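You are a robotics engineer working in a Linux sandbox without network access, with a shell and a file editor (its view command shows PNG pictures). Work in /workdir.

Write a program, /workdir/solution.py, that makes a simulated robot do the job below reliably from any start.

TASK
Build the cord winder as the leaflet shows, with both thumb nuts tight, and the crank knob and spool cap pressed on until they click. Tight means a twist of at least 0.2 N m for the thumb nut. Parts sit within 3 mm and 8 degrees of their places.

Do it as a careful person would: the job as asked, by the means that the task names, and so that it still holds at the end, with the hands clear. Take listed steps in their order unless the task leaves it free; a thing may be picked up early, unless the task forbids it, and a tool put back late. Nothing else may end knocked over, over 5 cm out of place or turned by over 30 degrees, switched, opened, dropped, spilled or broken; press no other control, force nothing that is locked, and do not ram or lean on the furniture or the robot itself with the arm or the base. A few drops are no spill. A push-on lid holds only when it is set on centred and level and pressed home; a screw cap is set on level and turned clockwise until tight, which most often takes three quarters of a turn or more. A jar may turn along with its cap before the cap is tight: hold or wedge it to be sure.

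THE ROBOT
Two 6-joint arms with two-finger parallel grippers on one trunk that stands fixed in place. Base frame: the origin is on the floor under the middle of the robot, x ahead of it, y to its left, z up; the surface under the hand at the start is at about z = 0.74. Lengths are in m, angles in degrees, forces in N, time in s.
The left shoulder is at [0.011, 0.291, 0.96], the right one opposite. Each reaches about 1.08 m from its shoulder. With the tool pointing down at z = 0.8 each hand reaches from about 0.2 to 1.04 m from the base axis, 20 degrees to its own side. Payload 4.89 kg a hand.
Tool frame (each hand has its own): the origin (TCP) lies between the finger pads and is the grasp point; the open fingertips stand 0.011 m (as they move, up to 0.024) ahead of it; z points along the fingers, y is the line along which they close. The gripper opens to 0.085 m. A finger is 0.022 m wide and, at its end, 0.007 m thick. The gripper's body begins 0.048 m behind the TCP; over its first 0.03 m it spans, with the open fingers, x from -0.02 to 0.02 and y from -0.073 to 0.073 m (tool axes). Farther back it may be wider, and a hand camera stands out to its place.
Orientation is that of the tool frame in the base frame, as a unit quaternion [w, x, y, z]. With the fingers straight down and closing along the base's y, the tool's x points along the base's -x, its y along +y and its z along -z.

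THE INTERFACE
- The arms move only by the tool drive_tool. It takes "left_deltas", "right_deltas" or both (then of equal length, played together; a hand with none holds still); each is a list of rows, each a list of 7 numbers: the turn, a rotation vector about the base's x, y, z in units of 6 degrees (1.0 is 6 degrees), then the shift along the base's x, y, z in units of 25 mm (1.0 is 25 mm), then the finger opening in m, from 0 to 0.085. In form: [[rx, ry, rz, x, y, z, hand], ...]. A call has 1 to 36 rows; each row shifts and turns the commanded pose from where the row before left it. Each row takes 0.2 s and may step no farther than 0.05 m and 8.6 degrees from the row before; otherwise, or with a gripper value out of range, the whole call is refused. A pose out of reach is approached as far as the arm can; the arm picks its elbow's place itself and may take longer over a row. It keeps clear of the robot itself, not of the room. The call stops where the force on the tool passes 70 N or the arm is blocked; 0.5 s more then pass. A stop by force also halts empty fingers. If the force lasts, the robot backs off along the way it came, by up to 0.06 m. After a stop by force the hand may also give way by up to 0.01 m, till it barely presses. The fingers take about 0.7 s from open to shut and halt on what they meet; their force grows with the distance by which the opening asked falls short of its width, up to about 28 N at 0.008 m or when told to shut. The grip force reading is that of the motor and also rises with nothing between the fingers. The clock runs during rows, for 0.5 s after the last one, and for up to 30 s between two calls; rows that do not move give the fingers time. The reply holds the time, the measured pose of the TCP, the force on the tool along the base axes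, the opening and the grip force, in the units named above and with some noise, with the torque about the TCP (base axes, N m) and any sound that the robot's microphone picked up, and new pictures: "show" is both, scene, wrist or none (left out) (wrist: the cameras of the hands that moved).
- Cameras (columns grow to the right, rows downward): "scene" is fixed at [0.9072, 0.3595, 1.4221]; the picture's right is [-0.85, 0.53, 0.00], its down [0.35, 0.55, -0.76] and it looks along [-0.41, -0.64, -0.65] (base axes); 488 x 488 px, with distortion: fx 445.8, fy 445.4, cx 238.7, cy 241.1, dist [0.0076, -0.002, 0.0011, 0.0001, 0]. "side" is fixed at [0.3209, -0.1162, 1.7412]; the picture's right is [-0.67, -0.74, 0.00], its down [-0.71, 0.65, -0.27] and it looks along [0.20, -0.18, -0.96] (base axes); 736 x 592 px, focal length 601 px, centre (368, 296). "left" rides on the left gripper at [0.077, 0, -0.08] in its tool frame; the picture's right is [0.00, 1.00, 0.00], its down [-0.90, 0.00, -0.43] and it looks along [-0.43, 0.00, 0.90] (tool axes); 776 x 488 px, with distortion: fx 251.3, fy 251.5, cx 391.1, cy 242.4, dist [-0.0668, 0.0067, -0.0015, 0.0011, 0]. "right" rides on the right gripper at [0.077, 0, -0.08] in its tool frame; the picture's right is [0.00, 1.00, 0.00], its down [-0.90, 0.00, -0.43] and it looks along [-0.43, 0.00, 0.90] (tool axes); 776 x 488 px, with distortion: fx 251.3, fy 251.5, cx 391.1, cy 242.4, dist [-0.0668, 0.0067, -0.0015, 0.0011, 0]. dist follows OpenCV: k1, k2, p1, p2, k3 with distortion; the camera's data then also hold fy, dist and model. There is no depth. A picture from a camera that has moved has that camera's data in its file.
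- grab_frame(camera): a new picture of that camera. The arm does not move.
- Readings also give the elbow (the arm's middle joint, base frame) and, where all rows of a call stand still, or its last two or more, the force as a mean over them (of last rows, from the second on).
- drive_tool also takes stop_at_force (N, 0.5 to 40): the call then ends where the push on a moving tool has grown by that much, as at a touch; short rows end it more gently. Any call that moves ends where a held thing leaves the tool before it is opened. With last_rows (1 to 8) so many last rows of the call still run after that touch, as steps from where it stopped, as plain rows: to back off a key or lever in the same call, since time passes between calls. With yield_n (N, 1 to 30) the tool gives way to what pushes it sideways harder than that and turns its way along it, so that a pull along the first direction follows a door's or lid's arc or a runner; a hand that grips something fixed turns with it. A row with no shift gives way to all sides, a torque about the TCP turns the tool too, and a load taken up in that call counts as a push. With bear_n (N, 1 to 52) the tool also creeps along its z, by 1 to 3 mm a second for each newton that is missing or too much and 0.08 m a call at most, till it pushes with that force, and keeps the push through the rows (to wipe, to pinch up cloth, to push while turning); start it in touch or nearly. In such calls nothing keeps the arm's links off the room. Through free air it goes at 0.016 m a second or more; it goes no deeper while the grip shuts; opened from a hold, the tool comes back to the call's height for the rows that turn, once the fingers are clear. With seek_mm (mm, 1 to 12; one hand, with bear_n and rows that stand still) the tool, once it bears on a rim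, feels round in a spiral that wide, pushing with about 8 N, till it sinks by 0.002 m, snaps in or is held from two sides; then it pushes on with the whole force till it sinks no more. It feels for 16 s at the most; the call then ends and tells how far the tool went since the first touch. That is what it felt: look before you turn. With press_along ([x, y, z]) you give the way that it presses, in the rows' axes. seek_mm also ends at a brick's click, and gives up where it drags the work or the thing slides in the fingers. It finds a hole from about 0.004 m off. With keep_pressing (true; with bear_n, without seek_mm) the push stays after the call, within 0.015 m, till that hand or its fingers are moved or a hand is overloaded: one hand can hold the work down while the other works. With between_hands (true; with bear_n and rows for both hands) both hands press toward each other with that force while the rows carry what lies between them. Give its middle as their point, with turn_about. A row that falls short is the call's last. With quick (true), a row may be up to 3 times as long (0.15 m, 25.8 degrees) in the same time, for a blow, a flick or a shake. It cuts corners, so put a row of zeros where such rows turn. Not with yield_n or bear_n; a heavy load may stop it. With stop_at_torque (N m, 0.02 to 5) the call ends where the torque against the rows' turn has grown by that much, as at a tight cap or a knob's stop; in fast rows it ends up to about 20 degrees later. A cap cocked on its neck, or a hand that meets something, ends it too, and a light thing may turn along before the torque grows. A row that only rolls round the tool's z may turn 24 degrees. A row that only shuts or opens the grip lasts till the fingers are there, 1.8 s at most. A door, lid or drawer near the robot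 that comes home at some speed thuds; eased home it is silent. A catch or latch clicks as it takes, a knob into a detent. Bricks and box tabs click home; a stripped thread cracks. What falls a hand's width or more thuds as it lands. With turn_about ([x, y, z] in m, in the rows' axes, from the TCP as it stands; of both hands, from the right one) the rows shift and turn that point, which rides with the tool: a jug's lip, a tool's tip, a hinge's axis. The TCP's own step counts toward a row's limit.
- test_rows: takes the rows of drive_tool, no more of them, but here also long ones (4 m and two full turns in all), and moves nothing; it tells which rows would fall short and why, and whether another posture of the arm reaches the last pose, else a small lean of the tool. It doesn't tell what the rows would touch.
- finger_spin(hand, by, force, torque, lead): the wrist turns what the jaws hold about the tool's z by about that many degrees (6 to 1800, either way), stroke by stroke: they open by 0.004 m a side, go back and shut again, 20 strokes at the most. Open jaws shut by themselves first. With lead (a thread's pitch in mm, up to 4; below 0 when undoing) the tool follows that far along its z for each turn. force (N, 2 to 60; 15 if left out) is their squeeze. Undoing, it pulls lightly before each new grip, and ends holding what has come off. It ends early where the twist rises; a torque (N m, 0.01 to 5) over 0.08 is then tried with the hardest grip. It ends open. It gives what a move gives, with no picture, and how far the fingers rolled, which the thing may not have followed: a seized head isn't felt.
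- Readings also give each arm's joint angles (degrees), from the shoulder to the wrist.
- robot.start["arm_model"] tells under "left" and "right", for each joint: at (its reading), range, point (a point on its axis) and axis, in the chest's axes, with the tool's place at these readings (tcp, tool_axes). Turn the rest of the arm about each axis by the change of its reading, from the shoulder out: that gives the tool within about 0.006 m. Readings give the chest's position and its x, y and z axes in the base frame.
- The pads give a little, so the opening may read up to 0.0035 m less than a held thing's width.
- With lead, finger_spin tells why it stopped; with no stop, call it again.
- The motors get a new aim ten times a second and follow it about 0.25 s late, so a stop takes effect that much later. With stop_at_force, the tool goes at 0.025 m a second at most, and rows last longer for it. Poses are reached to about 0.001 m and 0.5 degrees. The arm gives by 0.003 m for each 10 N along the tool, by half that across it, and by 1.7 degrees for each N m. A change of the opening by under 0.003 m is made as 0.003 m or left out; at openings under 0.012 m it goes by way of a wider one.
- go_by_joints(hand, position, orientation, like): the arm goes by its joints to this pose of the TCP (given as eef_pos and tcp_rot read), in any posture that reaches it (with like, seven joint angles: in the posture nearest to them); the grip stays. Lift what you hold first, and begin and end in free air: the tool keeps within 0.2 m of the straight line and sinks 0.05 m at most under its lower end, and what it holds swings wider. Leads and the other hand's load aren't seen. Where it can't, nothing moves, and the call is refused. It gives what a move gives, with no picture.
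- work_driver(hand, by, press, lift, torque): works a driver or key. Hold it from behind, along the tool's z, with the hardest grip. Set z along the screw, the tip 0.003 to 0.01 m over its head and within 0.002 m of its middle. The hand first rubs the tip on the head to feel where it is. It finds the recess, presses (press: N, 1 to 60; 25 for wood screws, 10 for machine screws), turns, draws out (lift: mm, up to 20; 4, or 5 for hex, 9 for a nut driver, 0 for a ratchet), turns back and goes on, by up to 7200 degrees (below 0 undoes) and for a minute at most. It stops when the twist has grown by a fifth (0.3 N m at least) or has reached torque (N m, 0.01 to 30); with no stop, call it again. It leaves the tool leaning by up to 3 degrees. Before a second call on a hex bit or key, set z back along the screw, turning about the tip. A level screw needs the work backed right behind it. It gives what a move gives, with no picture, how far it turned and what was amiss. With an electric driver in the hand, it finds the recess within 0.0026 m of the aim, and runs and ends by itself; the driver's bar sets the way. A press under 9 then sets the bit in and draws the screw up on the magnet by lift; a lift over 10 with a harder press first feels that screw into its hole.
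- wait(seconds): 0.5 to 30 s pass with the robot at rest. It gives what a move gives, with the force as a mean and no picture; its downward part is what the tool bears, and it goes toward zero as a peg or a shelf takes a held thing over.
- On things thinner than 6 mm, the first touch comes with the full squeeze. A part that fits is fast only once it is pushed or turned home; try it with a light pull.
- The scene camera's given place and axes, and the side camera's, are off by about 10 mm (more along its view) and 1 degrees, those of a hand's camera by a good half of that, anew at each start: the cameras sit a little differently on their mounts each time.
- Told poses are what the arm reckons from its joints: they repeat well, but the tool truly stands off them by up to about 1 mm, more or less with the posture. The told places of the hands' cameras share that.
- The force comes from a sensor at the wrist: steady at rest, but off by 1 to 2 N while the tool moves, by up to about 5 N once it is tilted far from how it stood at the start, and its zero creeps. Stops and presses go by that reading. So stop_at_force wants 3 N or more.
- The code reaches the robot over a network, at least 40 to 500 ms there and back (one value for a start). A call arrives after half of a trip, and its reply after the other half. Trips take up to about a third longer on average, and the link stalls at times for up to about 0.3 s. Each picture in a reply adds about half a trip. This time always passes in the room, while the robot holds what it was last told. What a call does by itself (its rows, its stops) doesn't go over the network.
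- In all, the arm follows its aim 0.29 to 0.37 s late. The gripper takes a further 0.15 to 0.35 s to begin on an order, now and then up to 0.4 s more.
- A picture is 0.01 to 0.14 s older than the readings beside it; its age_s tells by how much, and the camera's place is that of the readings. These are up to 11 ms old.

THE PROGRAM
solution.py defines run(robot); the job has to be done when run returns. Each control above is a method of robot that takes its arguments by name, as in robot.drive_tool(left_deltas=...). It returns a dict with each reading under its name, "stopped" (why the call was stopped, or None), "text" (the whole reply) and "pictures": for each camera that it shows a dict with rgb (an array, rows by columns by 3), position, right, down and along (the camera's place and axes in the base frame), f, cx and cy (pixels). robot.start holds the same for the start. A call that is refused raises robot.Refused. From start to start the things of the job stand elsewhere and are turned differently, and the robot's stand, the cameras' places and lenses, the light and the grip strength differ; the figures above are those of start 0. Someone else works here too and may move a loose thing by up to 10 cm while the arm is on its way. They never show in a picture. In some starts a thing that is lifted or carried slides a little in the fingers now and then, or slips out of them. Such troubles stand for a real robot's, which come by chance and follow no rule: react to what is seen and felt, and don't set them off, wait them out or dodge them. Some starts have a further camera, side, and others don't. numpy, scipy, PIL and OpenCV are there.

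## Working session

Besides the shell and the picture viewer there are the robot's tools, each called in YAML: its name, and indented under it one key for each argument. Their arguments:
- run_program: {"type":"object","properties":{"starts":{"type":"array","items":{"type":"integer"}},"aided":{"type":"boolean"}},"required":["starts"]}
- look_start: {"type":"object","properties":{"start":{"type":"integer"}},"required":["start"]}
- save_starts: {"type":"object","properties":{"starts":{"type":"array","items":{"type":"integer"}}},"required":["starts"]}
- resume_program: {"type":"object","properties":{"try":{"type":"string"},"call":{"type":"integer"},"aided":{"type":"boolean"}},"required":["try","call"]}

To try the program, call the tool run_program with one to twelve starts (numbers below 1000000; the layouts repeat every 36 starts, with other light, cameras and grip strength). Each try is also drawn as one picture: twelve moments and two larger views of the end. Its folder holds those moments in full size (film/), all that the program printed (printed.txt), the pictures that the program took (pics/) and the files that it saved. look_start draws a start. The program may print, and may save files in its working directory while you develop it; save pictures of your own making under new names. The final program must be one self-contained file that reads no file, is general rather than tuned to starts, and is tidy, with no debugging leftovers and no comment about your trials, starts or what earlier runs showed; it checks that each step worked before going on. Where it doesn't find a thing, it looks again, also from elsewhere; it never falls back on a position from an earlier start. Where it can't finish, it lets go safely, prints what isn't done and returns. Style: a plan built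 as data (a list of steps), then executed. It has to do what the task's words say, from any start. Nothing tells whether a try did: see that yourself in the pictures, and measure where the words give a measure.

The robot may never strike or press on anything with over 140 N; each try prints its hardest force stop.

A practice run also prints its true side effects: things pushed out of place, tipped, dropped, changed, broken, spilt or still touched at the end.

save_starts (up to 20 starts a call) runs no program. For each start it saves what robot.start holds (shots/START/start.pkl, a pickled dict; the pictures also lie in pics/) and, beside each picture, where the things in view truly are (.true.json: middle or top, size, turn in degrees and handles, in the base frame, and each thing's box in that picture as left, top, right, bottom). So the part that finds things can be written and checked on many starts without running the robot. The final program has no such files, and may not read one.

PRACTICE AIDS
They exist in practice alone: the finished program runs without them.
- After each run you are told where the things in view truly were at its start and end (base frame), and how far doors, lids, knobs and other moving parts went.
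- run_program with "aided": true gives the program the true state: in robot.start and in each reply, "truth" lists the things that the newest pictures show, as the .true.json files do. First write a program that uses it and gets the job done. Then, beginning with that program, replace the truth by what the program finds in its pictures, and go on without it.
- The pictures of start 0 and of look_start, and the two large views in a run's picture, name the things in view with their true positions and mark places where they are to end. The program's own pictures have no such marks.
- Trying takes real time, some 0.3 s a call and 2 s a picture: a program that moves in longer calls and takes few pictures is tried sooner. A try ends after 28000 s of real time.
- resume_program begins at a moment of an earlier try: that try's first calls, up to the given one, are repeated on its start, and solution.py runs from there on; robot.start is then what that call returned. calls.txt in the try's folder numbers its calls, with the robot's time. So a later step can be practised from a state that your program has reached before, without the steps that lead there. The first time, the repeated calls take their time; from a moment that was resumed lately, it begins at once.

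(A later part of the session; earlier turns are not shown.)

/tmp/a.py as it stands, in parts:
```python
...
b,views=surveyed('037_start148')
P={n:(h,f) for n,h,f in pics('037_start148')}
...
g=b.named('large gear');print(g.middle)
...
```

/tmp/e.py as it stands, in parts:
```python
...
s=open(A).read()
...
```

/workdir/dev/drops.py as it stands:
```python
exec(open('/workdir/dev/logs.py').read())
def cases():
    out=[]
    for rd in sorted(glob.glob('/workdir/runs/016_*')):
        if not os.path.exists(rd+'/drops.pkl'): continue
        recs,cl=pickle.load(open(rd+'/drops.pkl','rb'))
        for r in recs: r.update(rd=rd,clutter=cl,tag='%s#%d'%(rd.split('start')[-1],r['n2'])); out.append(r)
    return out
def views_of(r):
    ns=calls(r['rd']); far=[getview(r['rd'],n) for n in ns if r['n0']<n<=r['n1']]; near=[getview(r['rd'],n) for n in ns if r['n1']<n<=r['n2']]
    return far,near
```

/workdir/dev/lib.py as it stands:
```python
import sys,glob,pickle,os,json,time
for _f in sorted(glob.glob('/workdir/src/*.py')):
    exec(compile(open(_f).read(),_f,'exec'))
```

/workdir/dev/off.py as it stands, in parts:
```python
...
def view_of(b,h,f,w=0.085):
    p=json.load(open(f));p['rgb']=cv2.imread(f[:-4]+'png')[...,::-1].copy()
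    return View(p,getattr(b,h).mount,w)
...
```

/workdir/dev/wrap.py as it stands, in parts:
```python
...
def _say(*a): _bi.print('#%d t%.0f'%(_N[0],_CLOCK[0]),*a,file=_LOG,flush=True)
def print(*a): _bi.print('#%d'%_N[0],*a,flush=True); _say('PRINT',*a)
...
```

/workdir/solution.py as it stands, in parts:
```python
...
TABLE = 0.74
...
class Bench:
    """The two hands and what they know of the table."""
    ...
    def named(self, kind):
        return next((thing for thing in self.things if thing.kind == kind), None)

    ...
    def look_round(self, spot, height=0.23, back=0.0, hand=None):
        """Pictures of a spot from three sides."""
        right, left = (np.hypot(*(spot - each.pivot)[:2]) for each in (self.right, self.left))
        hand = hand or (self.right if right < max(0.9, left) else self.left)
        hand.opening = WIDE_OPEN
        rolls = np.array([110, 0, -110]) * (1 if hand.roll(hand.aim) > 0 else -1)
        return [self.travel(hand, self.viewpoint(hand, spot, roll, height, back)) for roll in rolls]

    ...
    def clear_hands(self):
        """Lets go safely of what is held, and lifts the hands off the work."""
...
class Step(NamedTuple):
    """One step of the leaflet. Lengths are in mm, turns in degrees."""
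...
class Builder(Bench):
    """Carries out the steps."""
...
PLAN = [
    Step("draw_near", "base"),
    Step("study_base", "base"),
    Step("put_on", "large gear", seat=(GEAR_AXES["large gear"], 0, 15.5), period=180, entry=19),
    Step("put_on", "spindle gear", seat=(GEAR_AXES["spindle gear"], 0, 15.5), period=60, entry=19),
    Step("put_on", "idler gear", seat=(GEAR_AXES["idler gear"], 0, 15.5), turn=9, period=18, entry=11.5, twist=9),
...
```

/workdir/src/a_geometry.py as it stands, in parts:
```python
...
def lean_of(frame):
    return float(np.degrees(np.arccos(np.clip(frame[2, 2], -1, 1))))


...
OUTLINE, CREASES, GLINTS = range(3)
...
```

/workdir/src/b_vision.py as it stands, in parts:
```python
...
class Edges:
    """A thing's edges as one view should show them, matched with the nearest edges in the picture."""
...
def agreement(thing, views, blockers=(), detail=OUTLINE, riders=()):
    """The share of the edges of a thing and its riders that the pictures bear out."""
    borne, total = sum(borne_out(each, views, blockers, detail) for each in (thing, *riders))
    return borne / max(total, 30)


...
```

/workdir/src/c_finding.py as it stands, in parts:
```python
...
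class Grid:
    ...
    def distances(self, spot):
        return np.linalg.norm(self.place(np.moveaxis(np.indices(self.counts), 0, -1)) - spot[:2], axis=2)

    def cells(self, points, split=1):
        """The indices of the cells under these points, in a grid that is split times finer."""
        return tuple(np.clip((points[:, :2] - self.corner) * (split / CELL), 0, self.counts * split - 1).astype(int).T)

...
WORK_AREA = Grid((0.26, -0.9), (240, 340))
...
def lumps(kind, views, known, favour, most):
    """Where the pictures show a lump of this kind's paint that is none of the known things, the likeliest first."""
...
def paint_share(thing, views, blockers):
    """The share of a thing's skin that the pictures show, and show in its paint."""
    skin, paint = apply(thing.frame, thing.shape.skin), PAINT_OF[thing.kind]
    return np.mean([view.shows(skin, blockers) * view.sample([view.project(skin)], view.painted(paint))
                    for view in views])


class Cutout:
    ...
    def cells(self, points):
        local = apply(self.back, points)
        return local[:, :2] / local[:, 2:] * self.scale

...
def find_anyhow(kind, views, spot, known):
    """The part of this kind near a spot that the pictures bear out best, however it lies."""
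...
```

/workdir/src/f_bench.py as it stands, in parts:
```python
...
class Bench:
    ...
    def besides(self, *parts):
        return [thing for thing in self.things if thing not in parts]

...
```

View /workdir/t.png

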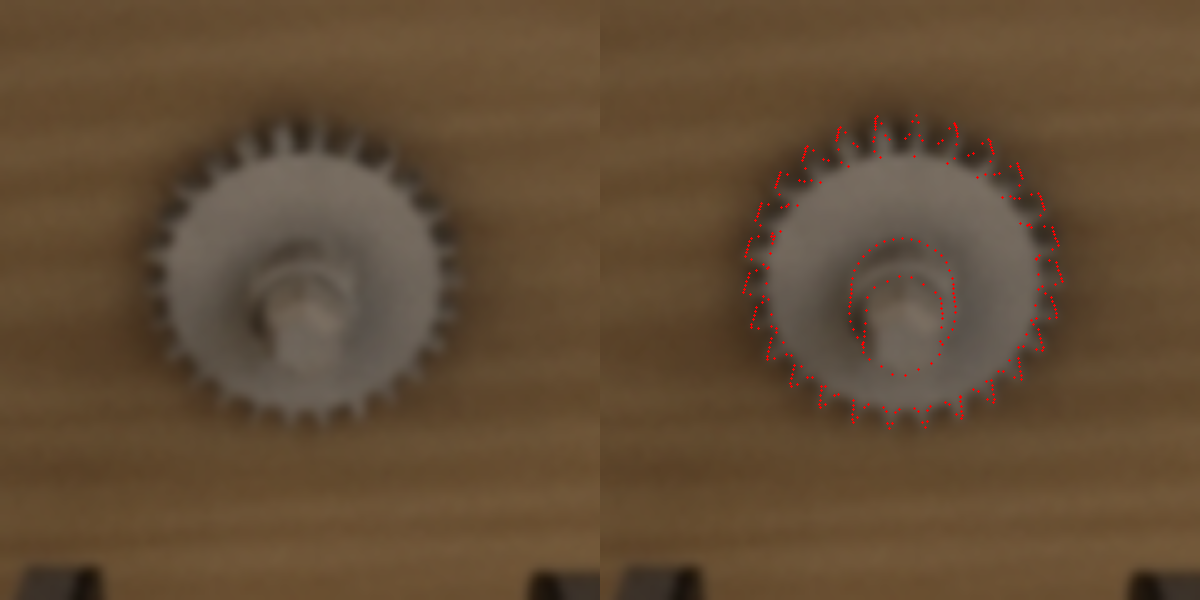

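```bash
cd /workdir && cat >> /tmp/a.py <<'EOF'
others=b.besides(g)
vs=[view_of(b,*P[n]) for n in (37,38,40)]
cluttered=ndimage.binary_dilation(b.clutter, iterations=2)
chances = (1 - 0.8 * cluttered) / (1 + 25 * WORK_AREA.distances(g.centre) ** 2)
spots=lumps(g.kind,vs,others,chances,4);print(spots,[chances[WORK_AREA.cells(s[None])] for s in spots])
rows=[]
for spot,ns in zip(spots,((43,46,48),(50,52,53),(54,56,57))):
    views=[view_of(b,*P[n]) for n in ns]
    for place in lumps(g.kind, views, others, WORK_AREA.distances(spot) < 0.03, 1) + [spot]:
        f=find_anyhow(g.kind,views,place,others)
        print(spot,place,f.middle,'lean %.0f'%lean_of(f.frame),'agr %.2f paint %.2f'%(agreement(f,views,others),paint_share(f,views,others)),'foot %.3f'%f.foot)
    r=[]
    for v in views:
        im=np.uint8(v.image[...,::-1]).copy()
        for p in Edges(v,f,b.things,OUTLINE).pixels: cv2.circle(im,(int(p[0]),int(p[1])),1,(0,0,255),-1)
        r.append(cv2.resize(im,None,fx=.6,fy=.6,interpolation=cv2.INTER_AREA))
    rows.append(np.hstack(r))
cv2.imwrite('/workdir/t.png',np.vstack(rows))
EOF
time python /tmp/a.py
```

```text
[0.789 0.112 0.758]
[0.789 0.113 0.758] 0.39017947933469915
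[0.789 0.113 0.758] 167.58177292681881 0.39153675727748083
[0.789 0.113 0.758] 167.95067277929212 0.3923488759565144
[array([0.79 , 0.114, 0.746]), array([1.118, 0.018, 0.782]), array([0.99 , 0.126, 0.788]), array([1.062, 0.026, 0.824])] [array([1.]), array([0.255]), array([0.497]), array([0.328])]
[0.79  0.114 0.746] [0.79  0.114 0.746] [0.79  0.113 0.758] lean 0 agr 0.33 paint 0.78 foot 0.740
[0.79  0.114 0.746] [0.79  0.114 0.746] [0.79  0.113 0.758] lean 0 agr 0.33 paint 0.78 foot 0.740
[1.118 0.018 0.782] [1.098 0.038 0.812] [1.095 0.024 0.766] lean 97 agr 0.26 paint 0.19 foot 0.739
[1.118 0.018 0.782] [1.118 0.018 0.782] [1.09  0.023 0.765] lean 97 agr 0.27 paint 0.17 foot 0.738
[0.99  0.126 0.788] [1.002 0.126 0.77 ] [1.009 0.115 0.78 ] lean 69 agr 0.37 paint 0.51 foot 0.747
[0.99  0.126 0.788] [0.99  0.126 0.788] [1.009 0.115 0.78 ] lean 69 agr 0.37 paint 0.51 foot 0.747
real	2m38.520s
user	4m55.307s
sys	0m0.325s
```

View /workdir/t.png

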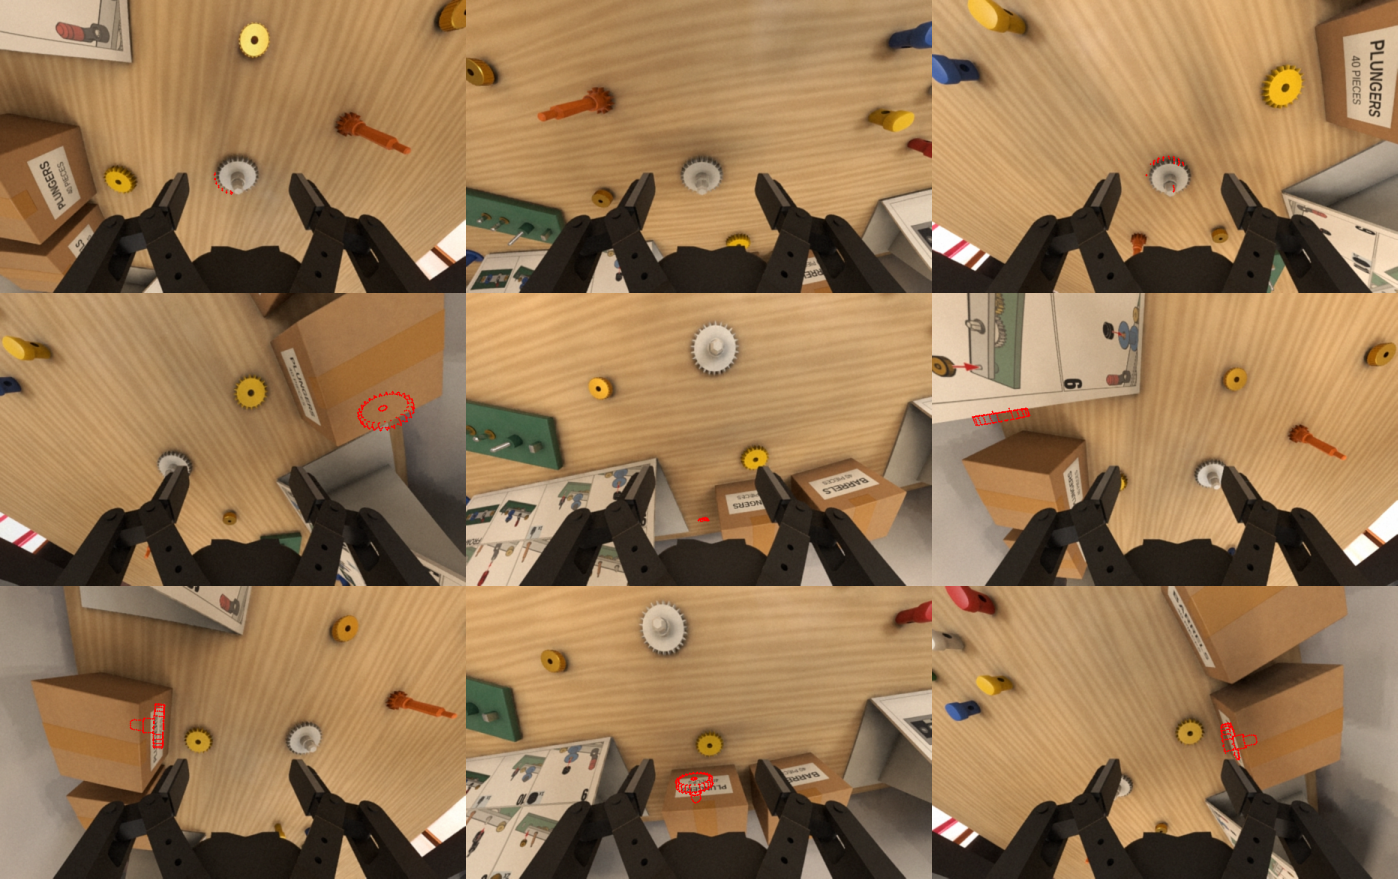

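```bash
cd /workdir; cat build.sh; ls dev; cat dev/hunt.sh; cat dev/x_drop.py; cat dev/logs.py; ls src; head -c 1500 runs/031_start132/dev.log
```

```text
#!/bin/sh
# ./build.sh            -> final solution.py ;  ./build.sh dev [state.pkl] [extra.py] -> with logging
cd /workdir; cat src/*.py > solution.py
if [ "$1" = dev ]; then cat dev/wrap.py >> solution.py
  [ -n "$2" ] && echo "_RESUME='/workdir/$2'" >> solution.py
  [ -n "$3" ] && cat $3 >> solution.py
fi
python -m py_compile solution.py; rm -rf __pycache__
base.pkl
base2.pkl
cap130.py
check028.py
check_end.py
data.py
dr.sh
drops.py
ex.py
exp1.py
exp2.py
exp3.py
exp4.py
exp5.py
exp6.py
exp7.py
exp_common.py
explore1.py
explore2.py
explore3.py
held.py
heldviews.py
hunt.sh
labelled.py
labels.pkl
lg.sh
lib.py
logs.py
measure.py
measure2.py
measure_guide.py
nut_stats.py
off.py
plan_a.log
plan_b.log
plan_new.log
plan_old.log
r130.py
reach.py
sm.py
sub.py
survey.py
sv
sv_an.py
sv_collect.py
t_base.py
t_calib.py
t_col.py
t_find.py
t_hunt.py
t_plan.py
t_plan2.py
t_slide.py
t_survey.py
tab.py
tools_of.py
wrap.py
x_133.py
x_drop.py
x_here.py
x_look.py
x_seek.py
x_stop.py
x_tight.py
yaws.py
export OMP_NUM_THREADS=1 OPENBLAS_NUM_THREADS=1; cd /workdir; (python dev/t_hunt.py 0 > /tmp/h0.txt 2>&1 & python dev/t_hunt.py 1 > /tmp/h1.txt 2>&1; wait); cat /tmp/h0.txt /tmp/h1.txt | sort -k2,3 | sed 's/  */ /g' > /tmp/h.txt; grep -E "BAD|far: rank [^0]|Error|rank 0 d [3-9][0-9] |rank 0 d [0-9]{3}" /tmp/h.txt; wc -l /tmp/h.txt


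# ======== dev experiment: let parts fall on purpose to practise the recovery
_RNG=[None]; _DROPPED={}; _PDROP=0.8
_drive=Hand.drive
def _drv(s,frames,**o):
    if _RNG[0] is None: _RNG[0]=np.random.default_rng(int(s.robot.start['pictures']['right']['rgb'].sum())+_SEED)
    p=s.load
    if p and p.kind!='base' and 'show' in o and len(frames)>8 and id(p) not in _DROPPED:
        _DROPPED[id(p)]=p
        if _RNG[0].random()<_PDROP:
            k=int(_RNG[0].integers(3,min(len(frames)-3,30)))
            st=_drive(s,frames[:k])
            if st: return st
            s.opening=min(WIDE_OPEN,s.grasp.width+14*MM); _drive(s,frames[k:k+2])
            s.opening=0; _drive(s,frames[k+1:k+2]*2)
            _say('DROP',p.kind,k,len(frames),p.middle*1000,'w%.1f'%(s.read('width')*1000))
            return 'dropped'
    return _drive(s,frames,**o)
Hand.drive=_drv
_SEED=0
exec(open('/workdir/dev/data.py').read())
np.set_printoptions(precision=1,suppress=True,linewidth=200)
def rundir(r):
    return r if os.path.isdir(str(r)) else glob.glob('/workdir/runs/%03d_start%s'%(int(str(r).split('_')[0]),(str(r).split('_')+['*'])[1]))[0]
def calls(r): return sorted(int(os.path.basename(f)[1:-4]) for f in glob.glob(rundir(r)+'/v*.pkl'))
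def raw(r,n): return pickle.load(open(rundir(r)+'/v%d.pkl'%n,'rb'))
def getview(r,n):
    d=raw(r,n); p=dict(d['picture']); p['rgb']=cv2.imdecode(p['rgb'],1)
    m=Mount(); m.step=d['mount']; m.doubt=1.5*MM
    v=View(p,m,d['width']); v.rgb=p['rgb']; v.truth=d['truth']; v.things=[Thing(k,f) for k,f in d['things']]; v.hand=d['hand']
    return v
def rel(a,b):
    d=inverse(a)@b; return np.r_[d[:3,3]*1000,np.degrees(cv2.Rodrigues(d[:3,:3])[0].ravel())]
def crop(v,things,centre,half=70,S=4,blockers=(),label=''):
    c=v.project(np.array([centre]))[0].astype(int); H,W=v.image.shape[:2]
    x=int(np.clip(c[0]-half,0,W-2*half)); y=int(np.clip(c[1]-half,0,H-2*half))
    im=draw(v,things,blockers,S,(x,y,x+2*half,y+2*half)); cv2.putText(im,str(label),(4,16),0,.55,(0,255,255),1); return im
def sheet(ims,cols,path='/workdir/t.png'):
    ims=list(ims); ims+= [np.zeros_like(ims[0])]*(-len(ims)%cols)
    cv2.imwrite(path,np.vstack([np.hstack(ims[i:i+cols]) for i in range(0,len(ims),cols)]))
def history(r,names):
    last={}
    for n in calls(r):
        for i,t in enumerate(raw(r,n)['truth'] or []):
            if t['name'] in names:
                s=(t['centre'],t['yaw'],t['tilt'],t['foot_top_z'])
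                if s not in last.setdefault(t['name'],[])[-2:]: print(n,t['name'],*s); last[t['name']].append(s)
a_geometry.py
b_vision.py
c_finding.py
d_hand.py
e_planning.py
f_bench.py
g_build.py
#0 t0 STEP draw_near base cpu 0 rss 90
#14 t35 survey [ 4.3  1.3 -9.6 -5.9  7.4  3.3] [ 1.9  1.7 -6.2 -5.7  0.4  2.2] 13 missing []
#14 t35 STEP study_base base cpu 36 rss 242
#17 t78  mount [ 1.2  0.4 -6.  -7.5  0.7  3.4]
#17 t78 STEP put_on large gear cpu 40 rss 260
#18 t83  grasp large gear left drawback 13 lean 0 roll -42
#20 t95  recognise large gear  [-0.6  0.4 13.4] 0.58
#20 t95  grasp large gear left drawback 12 lean 0 roll -38
#22 t104    drive_ left {'stop_at_force': 6} [857.4 119.  826.8] F [ 0.   0.3 -0.1] w41.2   
#22 t104  recognise large gear  [-0.1  0.   0.2] 0.57
#23 t108    drive_ left {'stop_at_force': 6} [857.4 118.8 776.3] F [0.3 0.5 0. ] w41.2   
#24 t110  held large gear w17.7 [-0.4 -1.5  1.5  0.1  0.2 -0.4] 0.45
#25 t113  hold True [ 0.1  0.2  0.   0.   0.  -0.3] 0.38
#27 t117    drive_ left {'stop_at_force': 3} [740.3  71.2 776.5] F [-0.1  0.6  0.5] w17.7  stopped in row 8 (left hand): force 
#29 t120  put down large gear [740.2  69.8 758.3] lean 0 known 1
#29 t120  grasp large gear right drawback 0 lean 0 roll 13
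#31 t131  recognise large gear  [ -0.    0.2 109. ] 0.52
#31 t131  grasp large gear right drawback 0 lean 0 roll 42
#33 t137    drive_ right {'stop_at_force': 6} [740.7  70.1 825.1] F [ 0.4 -0.8  0.4] w41.6   
#33 t137  recognise large gear  [ 0.6 -0.3 -0.8] 0.55
#34 t141    drive_ right {'stop_at_force': 6} [740.1  71.  775. ] F [-1.1 -1.1 -0.4] w41.6   
#35 t143  held large gear w18.1 [ 0.6 -0.7  0.2  0.1 -0.1  0.2] 0.45
#36 t149  base [-0
```

```bash
cd /workdir && cat dev/wrap.py; cat dev/t_hunt.py; cat dev/data.py | head -60; cat dev/x_133.py | head -30; python - <<'EOF'
import re,glob,collections,numpy as np
S=collections.defaultdict(list)
for f in glob.glob('/workdir/runs/03[0-5]*/dev.log')+glob.glob('/workdir/runs/02[89]*/dev.log'):
    for l in open(f):
        m=re.search(r'(recognise|held) ([a-z ]+?) +(?:w[\d.]+ )?\[.*\] ([\d.]+)',l)
        if m: S[m[1],m[2]].append(float(m[3]))
        m=re.search(r' (confirm|base|hold)\b.*\] ([\d.]+)\s*$',l)
        if m: S[m[1],''].append(float(m[2]))
for k,v in sorted(S.items()): print(k,len(v),np.sort(v)[:6],np.median(v))
EOF
```

```text
# ======== dev logging (not part of the final program)
import pickle as _pickle, time as _time, traceback as _tb, builtins as _bi, os as _os
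np.set_printoptions(precision=1,suppress=True,linewidth=200)
_LOG=open('dev.log','a'); _N=[0]; _VIEWS=[0]; _B=[None]; _T0=_time.process_time(); _CLOCK=[0]
def _say(*a): _bi.print('#%d t%.0f'%(_N[0],_CLOCK[0]),*a,file=_LOG,flush=True)
def print(*a): _bi.print('#%d'%_N[0],*a,flush=True); _say('PRINT',*a)
def _rel(a,b):
    d=inverse(a)@b; return np.r_[d[:3,3]*1000,np.degrees(cv2.Rodrigues(d[:3,:3])[0].ravel())]
class _Robot:
    def __init__(s,r): s.r=r; s.start=r.start; s.Refused=r.Refused
    def __getstate__(s): return {}
    def __getattr__(s,k):
        if k.startswith('__'): raise AttributeError(k)
        def f(**kw):
            r=getattr(s.r,k)(**kw); _N[0]+=1; _CLOCK[0]=r.get('clock',_CLOCK[0])
            h='left' if 'left_deltas' in kw else 'right'
            opts={a:b for a,b in kw.items() if not a.endswith('deltas') and a!='show'}
            extra=[l for l in r['text'].split('\n') if not l.startswith(('left','right','clock','chest','stopped'))]
            if (opts and opts.get('stop_at_torque',1)>.1) or r['stopped'] or extra:
                _say('  ',k[:6],h,opts,np.array(r[h+'_eef_pos'])*1000,'F',np.array(r[h+'_force']),'w%.1f'%(r[h+'_width']*1000),'Tz %.3f'%r[h+'_wrist_torque'][2] if 'stop_at_torque' in opts else '',(r['stopped'] or '').split('; the comm')[0].replace('the force on the tool changed by as much as was asked','force')[:220],'|'.join(extra)[:200])
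            for hh,p in r.get('pictures',{}).items():
                q=dict(p); q['rgb']=cv2.imencode('.png',p['rgb'])[1]
                b=_B[0]
                _pickle.dump(dict(picture=q,hand=hh,width=r[hh+'_width'],truth=r.get('truth'),mount=getattr(b,hh).mount.step,things=[(t.kind,t.frame) for t in b.things],built=[b.things.index(t) for t in b.built]),open('v%d.pkl'%_N[0],'wb'))
            return r
        return f
def _trace(cls,name,after=None,before=None):
    f=getattr(cls,name)
    def g(self,*a,**k):
        st=before(self,*a) if before else None
        out=f(self,*a,**k)
        if after: after(self,out,st,*a)
        return out
    setattr(cls,name,g)
def _true(s,p):
    """error of a thing's middle against the newest truth"""
    T=[t for h in (s.left,s.right) for t in (h.reply.get('truth') or []) if {'winder base':'base','gear bridge':'bridge','empty spool':'spool'}.get(t['name'],t['name'])==p.kind]
    if not T: return ''
    t=min(T,key=lambda t:np.linalg.norm(t['centre']-p.middle)); return 'true%s tilt %d'%((t['centre']-p.middle)*1000,t['tilt'])
_SH=[0]
_try_out=try_out
def try_out(*a,**k):
    _SH[0]=_try_out(*a,**k); return _SH[0]
def _trace2(cls,name,say,before=None):
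    f=getattr(cls,name)
    def g(self,*a,**k):
        st=before(self,*a) if before else None
        try: out=f(self,*a,**k)
        except Setback: say(self,'SETBACK',st,*a); raise
        say(self,out,st,*a); return out
    setattr(cls,name,g)
_trace(Bench,'survey',lambda s,o,st:_say('survey',s.left.mount.step*1000,s.right.mount.step*1000,len(s.things),'missing',[k for k in set(STOCK) if sum(t.kind==k for t in s.things)<STOCK.count(k)]))
_trace2(Bench,'recognise',lambda s,o,st,p,v:_say(' recognise',p.kind,o or '',_rel(st,p.frame)[[0,1,5]],'%.2f'%agreement(p,[v],s.things)),lambda s,p,v:p.frame)
_trace(Bench,'choose_grasp',lambda s,o,st,p,*a:_say(' grasp',p.kind,o[0].name,'drawback %.0f lean %.0f roll %.0f'%(o[1].drawback,np.linalg.norm(yaw_and_lean(p.frame@o[1].tool)[1]),o[0].roll(p.frame@o[1].tool))))
_trace(Bench,'close_on',lambda s,o,st,h,p,g:_say(' held',p.kind,'w%.1f'%(h.read('width')*1000),_rel(inverse(g.tool),h.hold),'%.2f'%h.likeness))
_trace(Bench,'review_hold',lambda s,o,st,h,v:_say(' hold',o,_rel(st,h.hold),'%.2f'%agreement(h.load,[v],s.things,CREASES)),lambda s,h,v:h.hold)
_trace(Bench,'examine',lambda s,o,st,p,spot:_say(' examined',p.kind,spot*1000,'->',o[1].middle*1000,'lean %.0f agr %.2f'%(lean_of(o[1].frame),o[0]),_true(s,o[1])))
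_trace(Bench,'put_down',lambda s,o,st,h:_say(' put down',st.kind,st.middle*1000,'lean %.0f known'%lean_of(st.frame),st.known),lambda s,h:h.load)
_trace(Builder,'fit_winder',lambda s,o,st,*a:_say(' base',_rel(st,s.base.frame)[[0,1,5]],'%.2f'%o),lambda s,*a:s.stand)
_trace(Builder,'study_base',lambda s,o,st,p:_say(' mount',s.right.mount.step*1000))
_trace(Builder,'lower',lambda s,o,st,p:_say(' lowered',min((_rel(f,s.right.load.frame) for f in s.seats(p)),key=lambda d:abs(d[5]))))
_trace(Builder,'wiggle',lambda s,o,st,*a:_say(' wiggle %.1f %.0f'%(a[0]*1000,a[1]),'sank %.1f'%((st-s.right.load.frame[2,3])*1000)),lambda s,*a:s.right.load.frame[2,3])
_trace(Builder,'free_arc',lambda s,o,st,p:_say(' arc',np.array(o)-yaw_of(s.base.frame)))
_trace(Builder,'run_down',lambda s,o,st,*a:_say(' ran down %.0f'%o))
_trace(Builder,'tighten',lambda s,o,st,*a:_say(' tight',o))
_trace(Builder,'thumb_home',lambda s,o,st,*a:_say(' thumb',o,'clicked',s.right.clicked))
_trace2(Builder,'confirm',lambda s,o,st,step,p:_say(' confirmed',o or '',p.kind,'%.2f'%_SH[0],s.over_seat(step,p)*1000,'yaw %.1f'%yaw_of(inverse(s.base.frame)@p.frame)))
_trace2(Builder,'look_at_winder',lambda s,o,st,v:o and _say(' LOOK',o))
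_trace2(Builder,'inspect',lambda s,o,st,step:_say(' inspected',o or ''))
def _save(s,step):
    _pickle.dump(dict(step=PLAN.index(step),things=[(t.kind,t.frame,t in s.built,t.known) for t in s.things],order=[s.things.index(t) for t in s.built],clutter=s.clutter,stand=s.stand,hands=[(h.mount.step,h.aim,h.opening) for h in (s.left,s.right)]),open('state%d.pkl'%_N[0],'wb'))
_trace(Builder,'carry_out',None,_save)
_carry=Builder.carry_out
def _c(s,step):
    try: return _carry(s,step)
    except Impasse: raise
    except Exception: _say(_tb.format_exc()); _bi.print('CRASH',_tb.format_exc()[-600:]); raise
Builder.carry_out=_c
_RESUME=None
_init=Builder.__init__
def _new(s,robot):
    _init(s,robot); _B[0]=s
    if _RESUME:
        d=_pickle.load(open(_RESUME,'rb')); _N[0]=int(_RESUME.split('state')[-1][:-4]); del PLAN[:d['step']]
        for k,f,b,kn in d['things']:
            s.things.append(Thing(k,f)); s.things[-1].known=kn
        s.built=[s.things[i] for i in d['order']]
        s.clutter=d['clutter']; s.stand=d.get('stand',s.base.frame if s.built else None)
        for h,(m,a,o) in zip((s.left,s.right),d['hands']): h.mount.step=m; h.mount.doubt=1.5*MM; h.aim=a; h.opening=o
Builder.__init__=_new
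_run=run
def run(robot):
    try: _run(_Robot(robot))
    except Exception: _say(_tb.format_exc()); raise
    _say('END cpu %.0f'%(_time.process_time()-_T0))
exec(open('/workdir/dev/drops.py').read())
import time,re
cs=cases(); sel=sys.argv[1:]
if sel and sel[0] in '01': cs=cs[int(sel[0])::2]; half=int(sel[0]); sel=sel[1:]
else: half=None
def cover(b,views,known):
    pts=apply(b.frame,b.shape.skin)
    return np.array([(v.shows(pts,known)*v.sample(v.project(pts)[None],v.painted(PAINT_OF[b.kind]))[0]).mean() for v in views])
def lumpscores(kind,views,known,favour,most):
    heights, seen, painted = np.arange(6, 100, 6) * MM, 0, 0
    for weights, paints in WORK_AREA.paint_maps(views, PAINT_OF[kind], heights, lookalikes(kind, known)):
        seen, painted = seen + (weights > 0.05), painted + (weights > 0.05) * paints
    size = min(0.5 * SHAPES[kind].radius, 15 * MM) / CELL
    filled = ndimage.gaussian_filter((painted / np.maximum(seen, 3)) ** 3, (0.7, size, size))
    filled *= 1 - 5 * heights[:, None, None]
    best, found = filled.max(0) * favour, []
    while len(found) < most and best.max() > 0.02:
        row, column = np.unravel_index(best.argmax(), best.shape)
        found.append((np.r_[WORK_AREA.place((row, column)), TABLE + heights[filled[:, row, column].argmax()]],best.max()))
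        cv2.circle(best, (int(column), int(row)), int(SHAPES[kind].radius / CELL + 5), 0, -1)
    return found
for r in cs:
    if sel and r['tag'] not in sel and r['kind'].replace(' ','_') not in sel: continue
    far,near=views_of(r); k=r['kind']; known=[t for i,t in enumerate(near[0].things) if i!=r['index']]; tc=np.array(r['truth']['centre'])
    fav=(1-.8*ndimage.binary_dilation(r['clutter'],iterations=2))/(1+25*WORK_AREA.distances(r['place'])**2); L=lumpscores(k,far,known,fav,4)
    d=[np.linalg.norm((p-tc)[:2])*1000 for p,s in L]; rank=int(np.argmin(d)) if d else -1
    spot,*_=lumps(k,near,known,WORK_AREA.distances(r['spot'])<.03,1)+[r['spot']]
    b=find_anyhow(k,near,spot,known)
    tilt=r['truth']['tilt']; tilt=min(tilt,180-tilt) if k in SAME_BOTH_WAYS_UP else tilt
    e=(b.middle-tc)*1000; bad=np.abs(e).max()>2.5 or abs(lean_of(b.frame)-tilt)>5
    print('%-7s %-12s tilt %3d rank %d [%s] agr %.2f cover %s %s'%(r['tag'],k,tilt,rank,' '.join('%.2f'%s for p,s in L),agreement(b,near,known),(cover(b,near,known)*100).astype(int),'BAD %s'%e if bad else ''),flush=True)
if half is not None:
    log=open(rundir('17_2')+'/dev.log').read()
    for m in list(re.finditer(r'#(\d+) t\d+  examined thumb nut \[(.*?)\]',log))[half::2]:
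        n=int(m.group(1)); spot=np.array(m.group(2).split(),float)/1000; k='thumb nut'
        near=[getview('17_2',q) for q in [c for c in calls('17_2') if c<=n][-3:]]; d=raw('17_2',n)
        known=[t for i,t in enumerate(near[-1].things) if t.kind!=k or i in d['built']]
        spot,*_=lumps(k,near,known,WORK_AREA.distances(spot)<.03,1)+[spot]
        b=find_anyhow(k,near,spot,known)
        print('17_2#%d zzz'%n,b.middle*1000,'agr %.2f cover %s'%(agreement(b,near,known),(cover(b,near,known)*100).astype(int)),flush=True)
exec(open('/workdir/dev/lib.py').read())
NAMES={'winder base':'base','gear bridge':'bridge','empty spool':'spool'}
def truth_things(replies):
    T={}
    for r in replies:
        for t in r.get('truth',[]): T[(t['name'],tuple(t['centre']))]=t
    out=[]
    for t in T.values():
        k=NAMES.get(t['name'],t['name'])
        if k in SHAPES:
            p=np.array(t['centre']); p[2]=TABLE
            if k=='crank': p-=heading(t['yaw'])*0.0165
            out.append(Thing(k,pose(p,t['yaw'])))
    return out
def load(path):
    log=pickle.load(open(path,'rb')); M={'left':Mount(),'right':Mount()}; views=[]
    for tag,r in log:
        for h,p in r['pictures'].items():
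            if h in M: v=View(p,M[h],r[h+'_width']); v.tag=tag; v.hand=h; v.rgb=p['rgb']; views.append(v)
    return views,M,truth_things([r for _,r in log])
def draw(view,things,blockers=(),S=2,box=None):
    im=cv2.resize((255*(view.image[:,:,::-1]/255)**.75).astype(np.uint8),None,fx=S,fy=S,interpolation=cv2.INTER_CUBIC)
    for t in things:
        e=Edges(view,t,blockers)
        for q in (e.pixels+.5)*S-.5: cv2.circle(im,(int(q[0]*8),int(q[1]*8)),5,(255,0,255),-1,cv2.LINE_AA,3)
    if box: im=im[box[1]*S:box[3]*S,box[0]*S:box[2]*S]
    return np.ascontiguousarray(im[::-1,::-1])
_CALL=23; _LOSTK={'large gear':(1.021,-0.025,0.74)}; _STEPS=1


_new0=Builder.__init__
def _new1(s,robot):
    _new0(s,robot)
    for h in (s.left,s.right): h.aim=h.frame; h.opening=float(min(h.read('width'),WIDE_OPEN))
    if _CALL: _N[0]=_CALL
    for t in s.things:
        if t.kind in _LOSTK and t not in s.built: t.known=LOST; t.frame=pose(_LOSTK[t.kind])
    del PLAN[_STEPS:]
Builder.__init__=_new1
ATTEMPTS=4
('base', '') 450 [0.36 0.38 0.38 0.4  0.45 0.46] 0.68
('held', 'bridge') 11 [0.77 0.78 0.82 0.82 0.82 0.86] 0.86
('held', 'cord guide') 13 [0.39 0.4  0.4  0.46 0.48 0.49] 0.51
('held', 'crank') 14 [0.36 0.41 0.48 0.49 0.5  0.51] 0.52
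('held', 'crank knob') 13 [0.34 0.36 0.39 0.4  0.45 0.45] 0.46
('held', 'idler gear') 16 [0.18 0.36 0.46 0.47 0.48 0.48] 0.51
('held', 'large gear') 19 [0.25 0.38 0.42 0.42 0.44 0.45] 0.48
('held', 'spindle gear') 11 [0.34 0.43 0.44 0.47 0.48 0.52] 0.52
('held', 'spool') 11 [0.39 0.41 0.42 0.44 0.44 0.47] 0.47
('held', 'spool cap') 12 [0.29 0.38 0.4  0.43 0.44 0.45] 0.45999999999999996
('held', 'thumb nut') 34 [0.36 0.41 0.42 0.42 0.43 0.44] 0.505
('hold', '') 282 [0.04 0.14 0.17 0.22 0.26 0.27] 0.57
('recognise', 'bridge') 22 [0.81 0.83 0.83 0.84 0.87 0.87] 0.93
('recognise', 'cord guide') 26 [0.43 0.49 0.52 0.53 0.56 0.56] 0.6
('recognise', 'crank') 29 [0.49 0.51 0.54 0.56 0.58 0.58] 0.65
('recognise', 'crank knob') 26 [0.51 0.55 0.73 0.75 0.75 0.75] 0.78
('recognise', 'idler gear') 35 [0.48 0.49 0.52 0.52 0.53 0.54] 0.58
('recognise', 'large gear') 40 [0.4  0.45 0.47 0.49 0.51 0.51] 0.575
('recognise', 'spindle gear') 22 [0.43 0.43 0.44 0.45 0.47 0.48] 0.49
('recognise', 'spool') 22 [0.67 0.68 0.7  0.7  0.7  0.71] 0.74
('recognise', 'spool cap') 24 [0.72 0.73 0.76 0.77 0.8  0.81] 0.86
('recognise', 'thumb nut') 70 [0.42 0.43 0.45 0.46 0.48 0.49] 0.64
```

```bash
cd /workdir && cat > dev/x_likeness.py <<'EOF'


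# ======== dev experiment: close looks at true parts and at look-alikes
def _collect(s,_):
    recs=[]
    todo=[]
    for part in s.besides(s.base,s.named('leaflet')):
        todo.append((part,part.centre,True))
        if part.kind=='thumb nut' and part is not s.named('thumb nut'): continue
        known=[t for t in s.things]
        fav=1/(1+3*WORK_AREA.distances(np.array([.8,-.2]))**2)
        for spot in lumps(part.kind,_OV[0],known,fav,2): todo.append((part,spot,False))
    todo.sort(key=lambda e:e[1][1])
    for part,spot,true in todo:
        calls=[]; tr=s.travel
        def t(h,g):
            v=tr(h,g); calls.append(_N[0]); return v
        s.travel=t
        try:
            views=s.look_round(spot,0.04+part.shape.radius+spot[2]-TABLE,0.04)
        except Setback as e:
            _say('skip',part.kind,spot,e); s.clear_hands(); continue
        finally: del s.travel
        others=s.besides(part) if true else s.things
        place,*_=lumps(part.kind,views,others,WORK_AREA.distances(spot)<0.03,1)+[spot]
        f=find_anyhow(part.kind,views,place,others)
        recs.append(dict(kind=part.kind,true=true,calls=calls,frame=f.frame,index=s.things.index(part),spot=spot,was=part.frame))
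        _say('EX',part.kind,true,spot*1000,f.middle*1000,'lean %.0f agr %.2f paint %.2f'%(lean_of(f.frame),agreement(f,views,others),paint_share(f,views,others)))
        _pickle.dump(recs,open('likeness.pkl','wb'))
Builder.collect=_collect
_OV=[None]
_ov=Bench.overview
def _ov2(s):
    _OV[0]=_ov(s); return _OV[0]
Bench.overview=_ov2
PLAN[2:]=[Step('collect','x')]
EOF
./build.sh dev "" dev/x_likeness.py
```

```text
(no output)
```

run_program:
  starts: [148,128,144,147,146,133]
  aided: true

```text
start 148: the program ran to its end; ended at 1117 s after 188 calls; force stops 0; side effects: none; picture: runs/038_start148/film.png
truly, at the start (base frame, m): winder base middle [0.795, -0.272, 0.764], turned 64.0 degrees; large gear middle [0.789, 0.112, 0.758], turned 168.0 degrees; idler gear middle [0.949, 0.145, 0.745], turned -9.0 degrees; spindle gear middle [0.67, 0.025, 0.778], turned -30.0 degrees; gear bridge middle [0.518, -0.451, 0.745], turned 56.0 degrees; crank middle [0.706, -0.552, 0.755], turned 142.0 degrees; empty spool middle [0.917, -0.482, 0.76], turned -48.0 degrees; cord guide middle [0.849, -0.621, 0.766], turned -143.0 degrees; thumb nut middle [0.609, -0.095, 0.747], turned 2.0 degrees; thumb nut middle [0.796, -0.036, 0.747], turned -101.0 degrees; crank knob middle [0.624, -0.313, 0.754], turned -148.0 degrees; spool cap middle [0.63, -0.358, 0.747], turned -23.0 degrees; blue lock plunger middle [0.675, 0.345, 0.756], turned -108.0 degrees; yellow lock plunger middle [0.755, 0.34, 0.756], turned -75.0 degrees
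truly, at the end (base frame, m): winder base middle [0.795, -0.272, 0.764], turned 64.0 degrees; large gear middle [0.789, 0.112, 0.758], turned 168.0 degrees; idler gear middle [0.949, 0.145, 0.745], turned -9.0 degrees; spindle gear middle [0.67, 0.025, 0.778], turned -30.0 degrees; gear bridge middle [0.518, -0.451, 0.745], turned 56.0 degrees; crank middle [0.706, -0.552, 0.755], turned 142.0 degrees; empty spool middle [0.917, -0.482, 0.76], turned -48.0 degrees; cord guide middle [0.849, -0.621, 0.766], turned -143.0 degrees; thumb nut middle [0.609, -0.095, 0.747], turned 2.0 degrees; thumb nut middle [0.796, -0.036, 0.747], turned -101.0 degrees; crank knob middle [0.624, -0.313, 0.754], turned -148.0 degrees; spool cap middle [0.705, -0.421, 0.747], turned -41.0 degrees; nest plate middle [0.628, 0.605, 0.747], turned -92.0 degrees; green lock plunger middle [0.655, 0.415, 0.756], turned -84.0 degrees
#186 The cord winder is built.

start 128: the program ran to its end; ended at 1071 s after 185 calls; force stops 2, the hardest at 91 N; side effects: none; picture: runs/038_start128/film.png
truly, at the start (base frame, m): winder base middle [0.69, -0.27, 0.764], turned -90.0 degrees; large gear middle [0.842, 0.097, 0.758], turned 85.0 degrees; idler gear middle [0.53, -0.109, 0.745], turned 93.0 degrees; spindle gear middle [0.762, -0.037, 0.778], turned -55.0 degrees; gear bridge middle [0.551, -0.275, 0.745], turned 122.0 degrees; crank middle [0.792, -0.575, 0.755], turned -42.0 degrees; empty spool middle [0.8, -0.32, 0.76], turned 115.0 degrees; cord guide middle [0.676, -0.652, 0.766], turned -30.0 degrees; thumb nut middle [0.802, -0.104, 0.747], turned 113.0 degrees; thumb nut middle [0.698, 0.02, 0.747], turned -14.0 degrees; crank knob middle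 [0.776, -0.382, 0.754], turned 74.0 degrees; spool cap middle [0.739, -0.443, 0.747], turned -75.0 degrees; blue lock plunger middle [0.625, 0.295, 0.756], turned -108.0 degrees; yellow lock plunger middle [0.705, 0.29, 0.756], turned -75.0 degrees; green lock plunger middle [0.605, 0.365, 0.756], turned -84.0 degrees; white lock plunger middle [0.685, 0.365, 0.756], turned -80.0 degrees
truly, at the end (base frame, m): winder base middle [0.69, -0.27, 0.764], turned -90.0 degrees; large gear middle [0.842, 0.097, 0.758], turned 85.0 degrees; idler gear middle [0.53, -0.109, 0.745], turned 93.0 degrees; spindle gear middle [0.762, -0.037, 0.778], turned -55.0 degrees; gear bridge middle [0.551, -0.275, 0.745], turned 122.0 degrees; crank middle [0.792, -0.575, 0.755], turned -42.0 degrees; empty spool middle [0.8, -0.32, 0.76], turned 115.0 degrees; cord guide middle [0.676, -0.652, 0.766], turned -30.0 degrees; thumb nut middle [0.802, -0.104, 0.747], turned 113.0 degrees; thumb nut middle [0.698, 0.02, 0.747], turned -14.0 degrees; crank knob middle [0.776, -0.382, 0.754], turned 74.0 degrees; spool cap middle [0.739, -0.443, 0.747], turned -75.0 degrees; nest plate middle [0.578, 0.555, 0.747], turned -92.0 degrees; green lock plunger middle [0.605, 0.365, 0.756], turned -84.0 degrees
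#183 The cord winder is built.

start 144: the program ran to its end; ended at 1129 s after 187 calls; force stops 0; side effects: none; picture: runs/038_start144/film.png
truly, at the start (base frame, m): winder base middle [0.784, -0.299, 0.764], turned -89.0 degrees; large gear middle [0.496, -0.023, 0.758], turned -17.0 degrees; idler gear middle [0.676, -0.016, 0.745], turned -44.0 degrees; spindle gear middle [0.81, -0.112, 0.778], turned 169.0 degrees; gear bridge middle [0.53, -0.341, 0.745], turned 47.0 degrees; crank middle [0.689, -0.465, 0.755], turned 19.0 degrees; empty spool middle [0.543, -0.602, 0.76], turned -107.0 degrees; cord guide middle [0.541, -0.473, 0.766], turned -20.0 degrees; thumb nut middle [0.583, -0.121, 0.747], turned 88.0 degrees; thumb nut middle [0.642, 0.078, 0.747], turned -177.0 degrees; crank knob middle [0.64, -0.239, 0.754], turned 179.0 degrees; spool cap middle [0.685, -0.258, 0.747], turned 8.0 degrees; blue lock plunger middle [0.625, 0.295, 0.756], turned -108.0 degrees; yellow lock plunger middle [0.705, 0.29, 0.756], turned -75.0 degrees
truly, at the end (base frame, m): winder base middle [0.784, -0.299, 0.764], turned -89.0 degrees; large gear middle [0.496, -0.023, 0.758], turned -17.0 degrees; idler gear middle [0.676, -0.016, 0.745], turned -44.0 degrees; spindle gear middle [0.81, -0.112, 0.778], turned 169.0 degrees; gear bridge middle [0.53, -0.341, 0.745], turned 47.0 degrees; crank middle [0.689, -0.465, 0.755], turned 19.0 degrees; empty spool middle [0.543, -0.602, 0.76], turned -107.0 degrees; cord guide middle [0.541, -0.473, 0.766], turned -20.0 degrees; thumb nut middle [0.583, -0.121, 0.747], turned 88.0 degrees; thumb nut middle [0.642, 0.078, 0.747], turned -177.0 degrees; crank knob middle [0.64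, -0.239, 0.754], turned 179.0 degrees; spool cap middle [0.685, -0.258, 0.747], turned 8.0 degrees; nest plate middle [0.578, 0.555, 0.747], turned -92.0 degrees; green lock plunger middle [0.605, 0.365, 0.756], turned -84.0 degrees
#185 The cord winder is built.

start 147: the program ran to its end; ended at 1095 s after 171 calls; force stops 0; side effects: none; picture: runs/038_start147/film.png
truly, at the start (base frame, m): winder base middle [0.85, -0.299, 0.764], turned -101.0 degrees; large gear middle [0.822, -0.08, 0.758], turned -176.0 degrees; idler gear middle [0.716, -0.107, 0.745], turned -75.0 degrees; spindle gear middle [0.867, 0.096, 0.778], turned -165.0 degrees; gear bridge middle [0.638, -0.283, 0.745], turned 164.0 degrees; crank middle [0.808, -0.675, 0.755], turned -20.0 degrees; empty spool middle [0.66, -0.489, 0.76], turned -100.0 degrees; cord guide middle [0.82, -0.515, 0.766], turned 49.0 degrees; thumb nut middle [0.815, -0.012, 0.747], turned -167.0 degrees; thumb nut middle [0.906, -0.003, 0.747], turned -172.0 degrees; crank knob middle [0.72, -0.415, 0.754], turned 160.0 degrees; spool cap middle [0.697, -0.626, 0.747], turned 43.0 degrees; blue lock plunger middle [0.725, 0.295, 0.756], turned -108.0 degrees; yellow lock plunger middle [0.805, 0.29, 0.756], turned -75.0 degrees; green lock plunger middle [0.705, 0.365, 0.756], turned -84.0 degrees; white lock plunger middle [0.785, 0.365, 0.756], turned -80.0 degrees
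truly, at the end (base frame, m): winder base middle [0.85, -0.299, 0.764], turned -101.0 degrees; large gear middle [0.822, -0.08, 0.758], turned -176.0 degrees; idler gear middle [0.716, -0.107, 0.745], turned -75.0 degrees; spindle gear middle [0.867, 0.096, 0.778], turned -165.0 degrees; gear bridge middle [0.638, -0.283, 0.745], turned 164.0 degrees; crank middle [0.808, -0.675, 0.755], turned -20.0 degrees; empty spool middle [0.66, -0.489, 0.76], turned -100.0 degrees; cord guide middle [0.82, -0.515, 0.766], turned 49.0 degrees; thumb nut middle [0.815, -0.012, 0.747], turned -167.0 degrees; thumb nut middle [0.906, -0.003, 0.747], turned -172.0 degrees; crank knob middle [0.72, -0.415, 0.754], turned 160.0 degrees; spool cap middle [0.697, -0.626, 0.747], turned 43.0 degrees; nest plate middle [0.678, 0.555, 0.747], turned -92.0 degrees
#170 The cord winder is built.

start 146: the program ran to its end; ended at 1146 s after 202 calls; force stops 0; side effects: none; picture: runs/038_start146/film.png
truly, at the start (base frame, m): winder base middle [0.889, -0.08, 0.764], turned -101.0 degrees; large gear middle [0.742, -0.185, 0.758], turned 141.0 degrees; idler gear middle [0.97, 0.125, 0.745], turned -49.0 degrees; spindle gear middle [0.783, 0.139, 0.778], turned -164.0 degrees; gear bridge middle [0.607, -0.332, 0.745], turned -140.0 degrees; crank middle [0.806, -0.398, 0.755], turned 2.0 degrees; empty spool middle [0.938, -0.307, 0.76], turned 90.0 degrees; cord guide middle [0.834, -0.343, 0.766], turned -37.0 degrees; thumb nut middle [1.034, 0.027, 0.747], turned -167.0 degrees; thumb nut middle [0.73, -0.067, 0.747], turned -164.0 degrees; crank knob middle [0.855, -0.493, 0.754], turned 68.0 degrees; spool cap middle [0.683, -0.5, 0.747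], turned -96.0 degrees; blue lock plunger middle [0.775, 0.295, 0.756], turned -108.0 degrees; green lock plunger middle [0.755, 0.365, 0.756], turned -84.0 degrees; yellow lock plunger middle [0.855, 0.29, 0.756], turned -75.0 degrees; white lock plunger middle [0.835, 0.365, 0.756], turned -80.0 degrees
truly, at the end (base frame, m): winder base middle [0.857, -0.108, 0.764], turned -88.0 degrees; large gear middle [0.742, -0.185, 0.758], turned 141.0 degrees; idler gear middle [0.97, 0.125, 0.745], turned -49.0 degrees; spindle gear middle [0.783, 0.139, 0.778], turned -164.0 degrees; gear bridge middle [0.607, -0.332, 0.745], turned -140.0 degrees; crank middle [0.731, -0.458, 0.755], turned -11.0 degrees; empty spool middle [0.938, -0.307, 0.76], turned 90.0 degrees; cord guide middle [0.834, -0.343, 0.766], turned -37.0 degrees; thumb nut middle [1.034, 0.027, 0.747], turned -167.0 degrees; thumb nut middle [0.73, -0.067, 0.747], turned -164.0 degrees; crank knob middle [0.855, -0.493, 0.754], turned 68.0 degrees; spool cap middle [0.683, -0.5, 0.747], turned -96.0 degrees
#201 The cord winder is built.

start 133: the program ran to its end; ended at 1001 s after 170 calls; force stops 1, the hardest at 70 N; side effects: none; picture: runs/038_start133/film.png
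truly, at the start (base frame, m): winder base middle [0.857, -0.245, 0.764], turned -92.0 degrees; large gear middle [1.021, -0.025, 0.758], turned 166.0 degrees; idler gear middle [0.9, 0.058, 0.745], turned 149.0 degrees; spindle gear middle [0.808, -0.049, 0.778], turned -131.0 degrees; gear bridge middle [0.73, -0.147, 0.745], turned -97.0 degrees; crank middle [0.647, -0.439, 0.755], turned 12.0 degrees; empty spool middle [0.686, -0.309, 0.76], turned 119.0 degrees; cord guide middle [0.806, -0.599, 0.766], turned -34.0 degrees; thumb nut middle [0.975, 0.158, 0.747], turned -23.0 degrees; thumb nut middle [0.861, -0.035, 0.747], turned -4.0 degrees; crank knob middle [0.75, -0.299, 0.754], turned -118.0 degrees; spool cap middle [0.94, -0.263, 0.747], turned 53.0 degrees; blue lock plunger middle [0.775, 0.345, 0.756], turned -108.0 degrees; green lock plunger middle [0.755, 0.415, 0.756], turned -84.0 degrees
truly, at the end (base frame, m): winder base middle [0.857, -0.245, 0.764], turned -92.0 degrees; large gear middle [1.021, -0.025, 0.758], turned 166.0 degrees; idler gear middle [0.9, 0.058, 0.745], turned 149.0 degrees; spindle gear middle [0.808, -0.049, 0.778], turned -131.0 degrees; gear bridge middle [0.73, -0.147, 0.745], turned -97.0 degrees; crank middle [0.569, -0.415, 0.755], turned 29.0 degrees; empty spool middle [0.686, -0.309, 0.76], turned 119.0 degrees; cord guide middle [0.806, -0.599, 0.766], turned -34.0 degrees; thumb nut middle [0.975, 0.158, 0.747], turned -23.0 degrees; thumb nut middle [0.861, -0.035, 0.747], turned -4.0 degrees; crank knob middle [0.75, -0.299, 0.754], turned -118.0 degrees; spool cap middle [0.94, -0.263, 0.747], turned 53.0 degrees; mug middle [0.08, -0.75, 0.907], turned 110.0 degrees
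#169 The cord winder is built.
```

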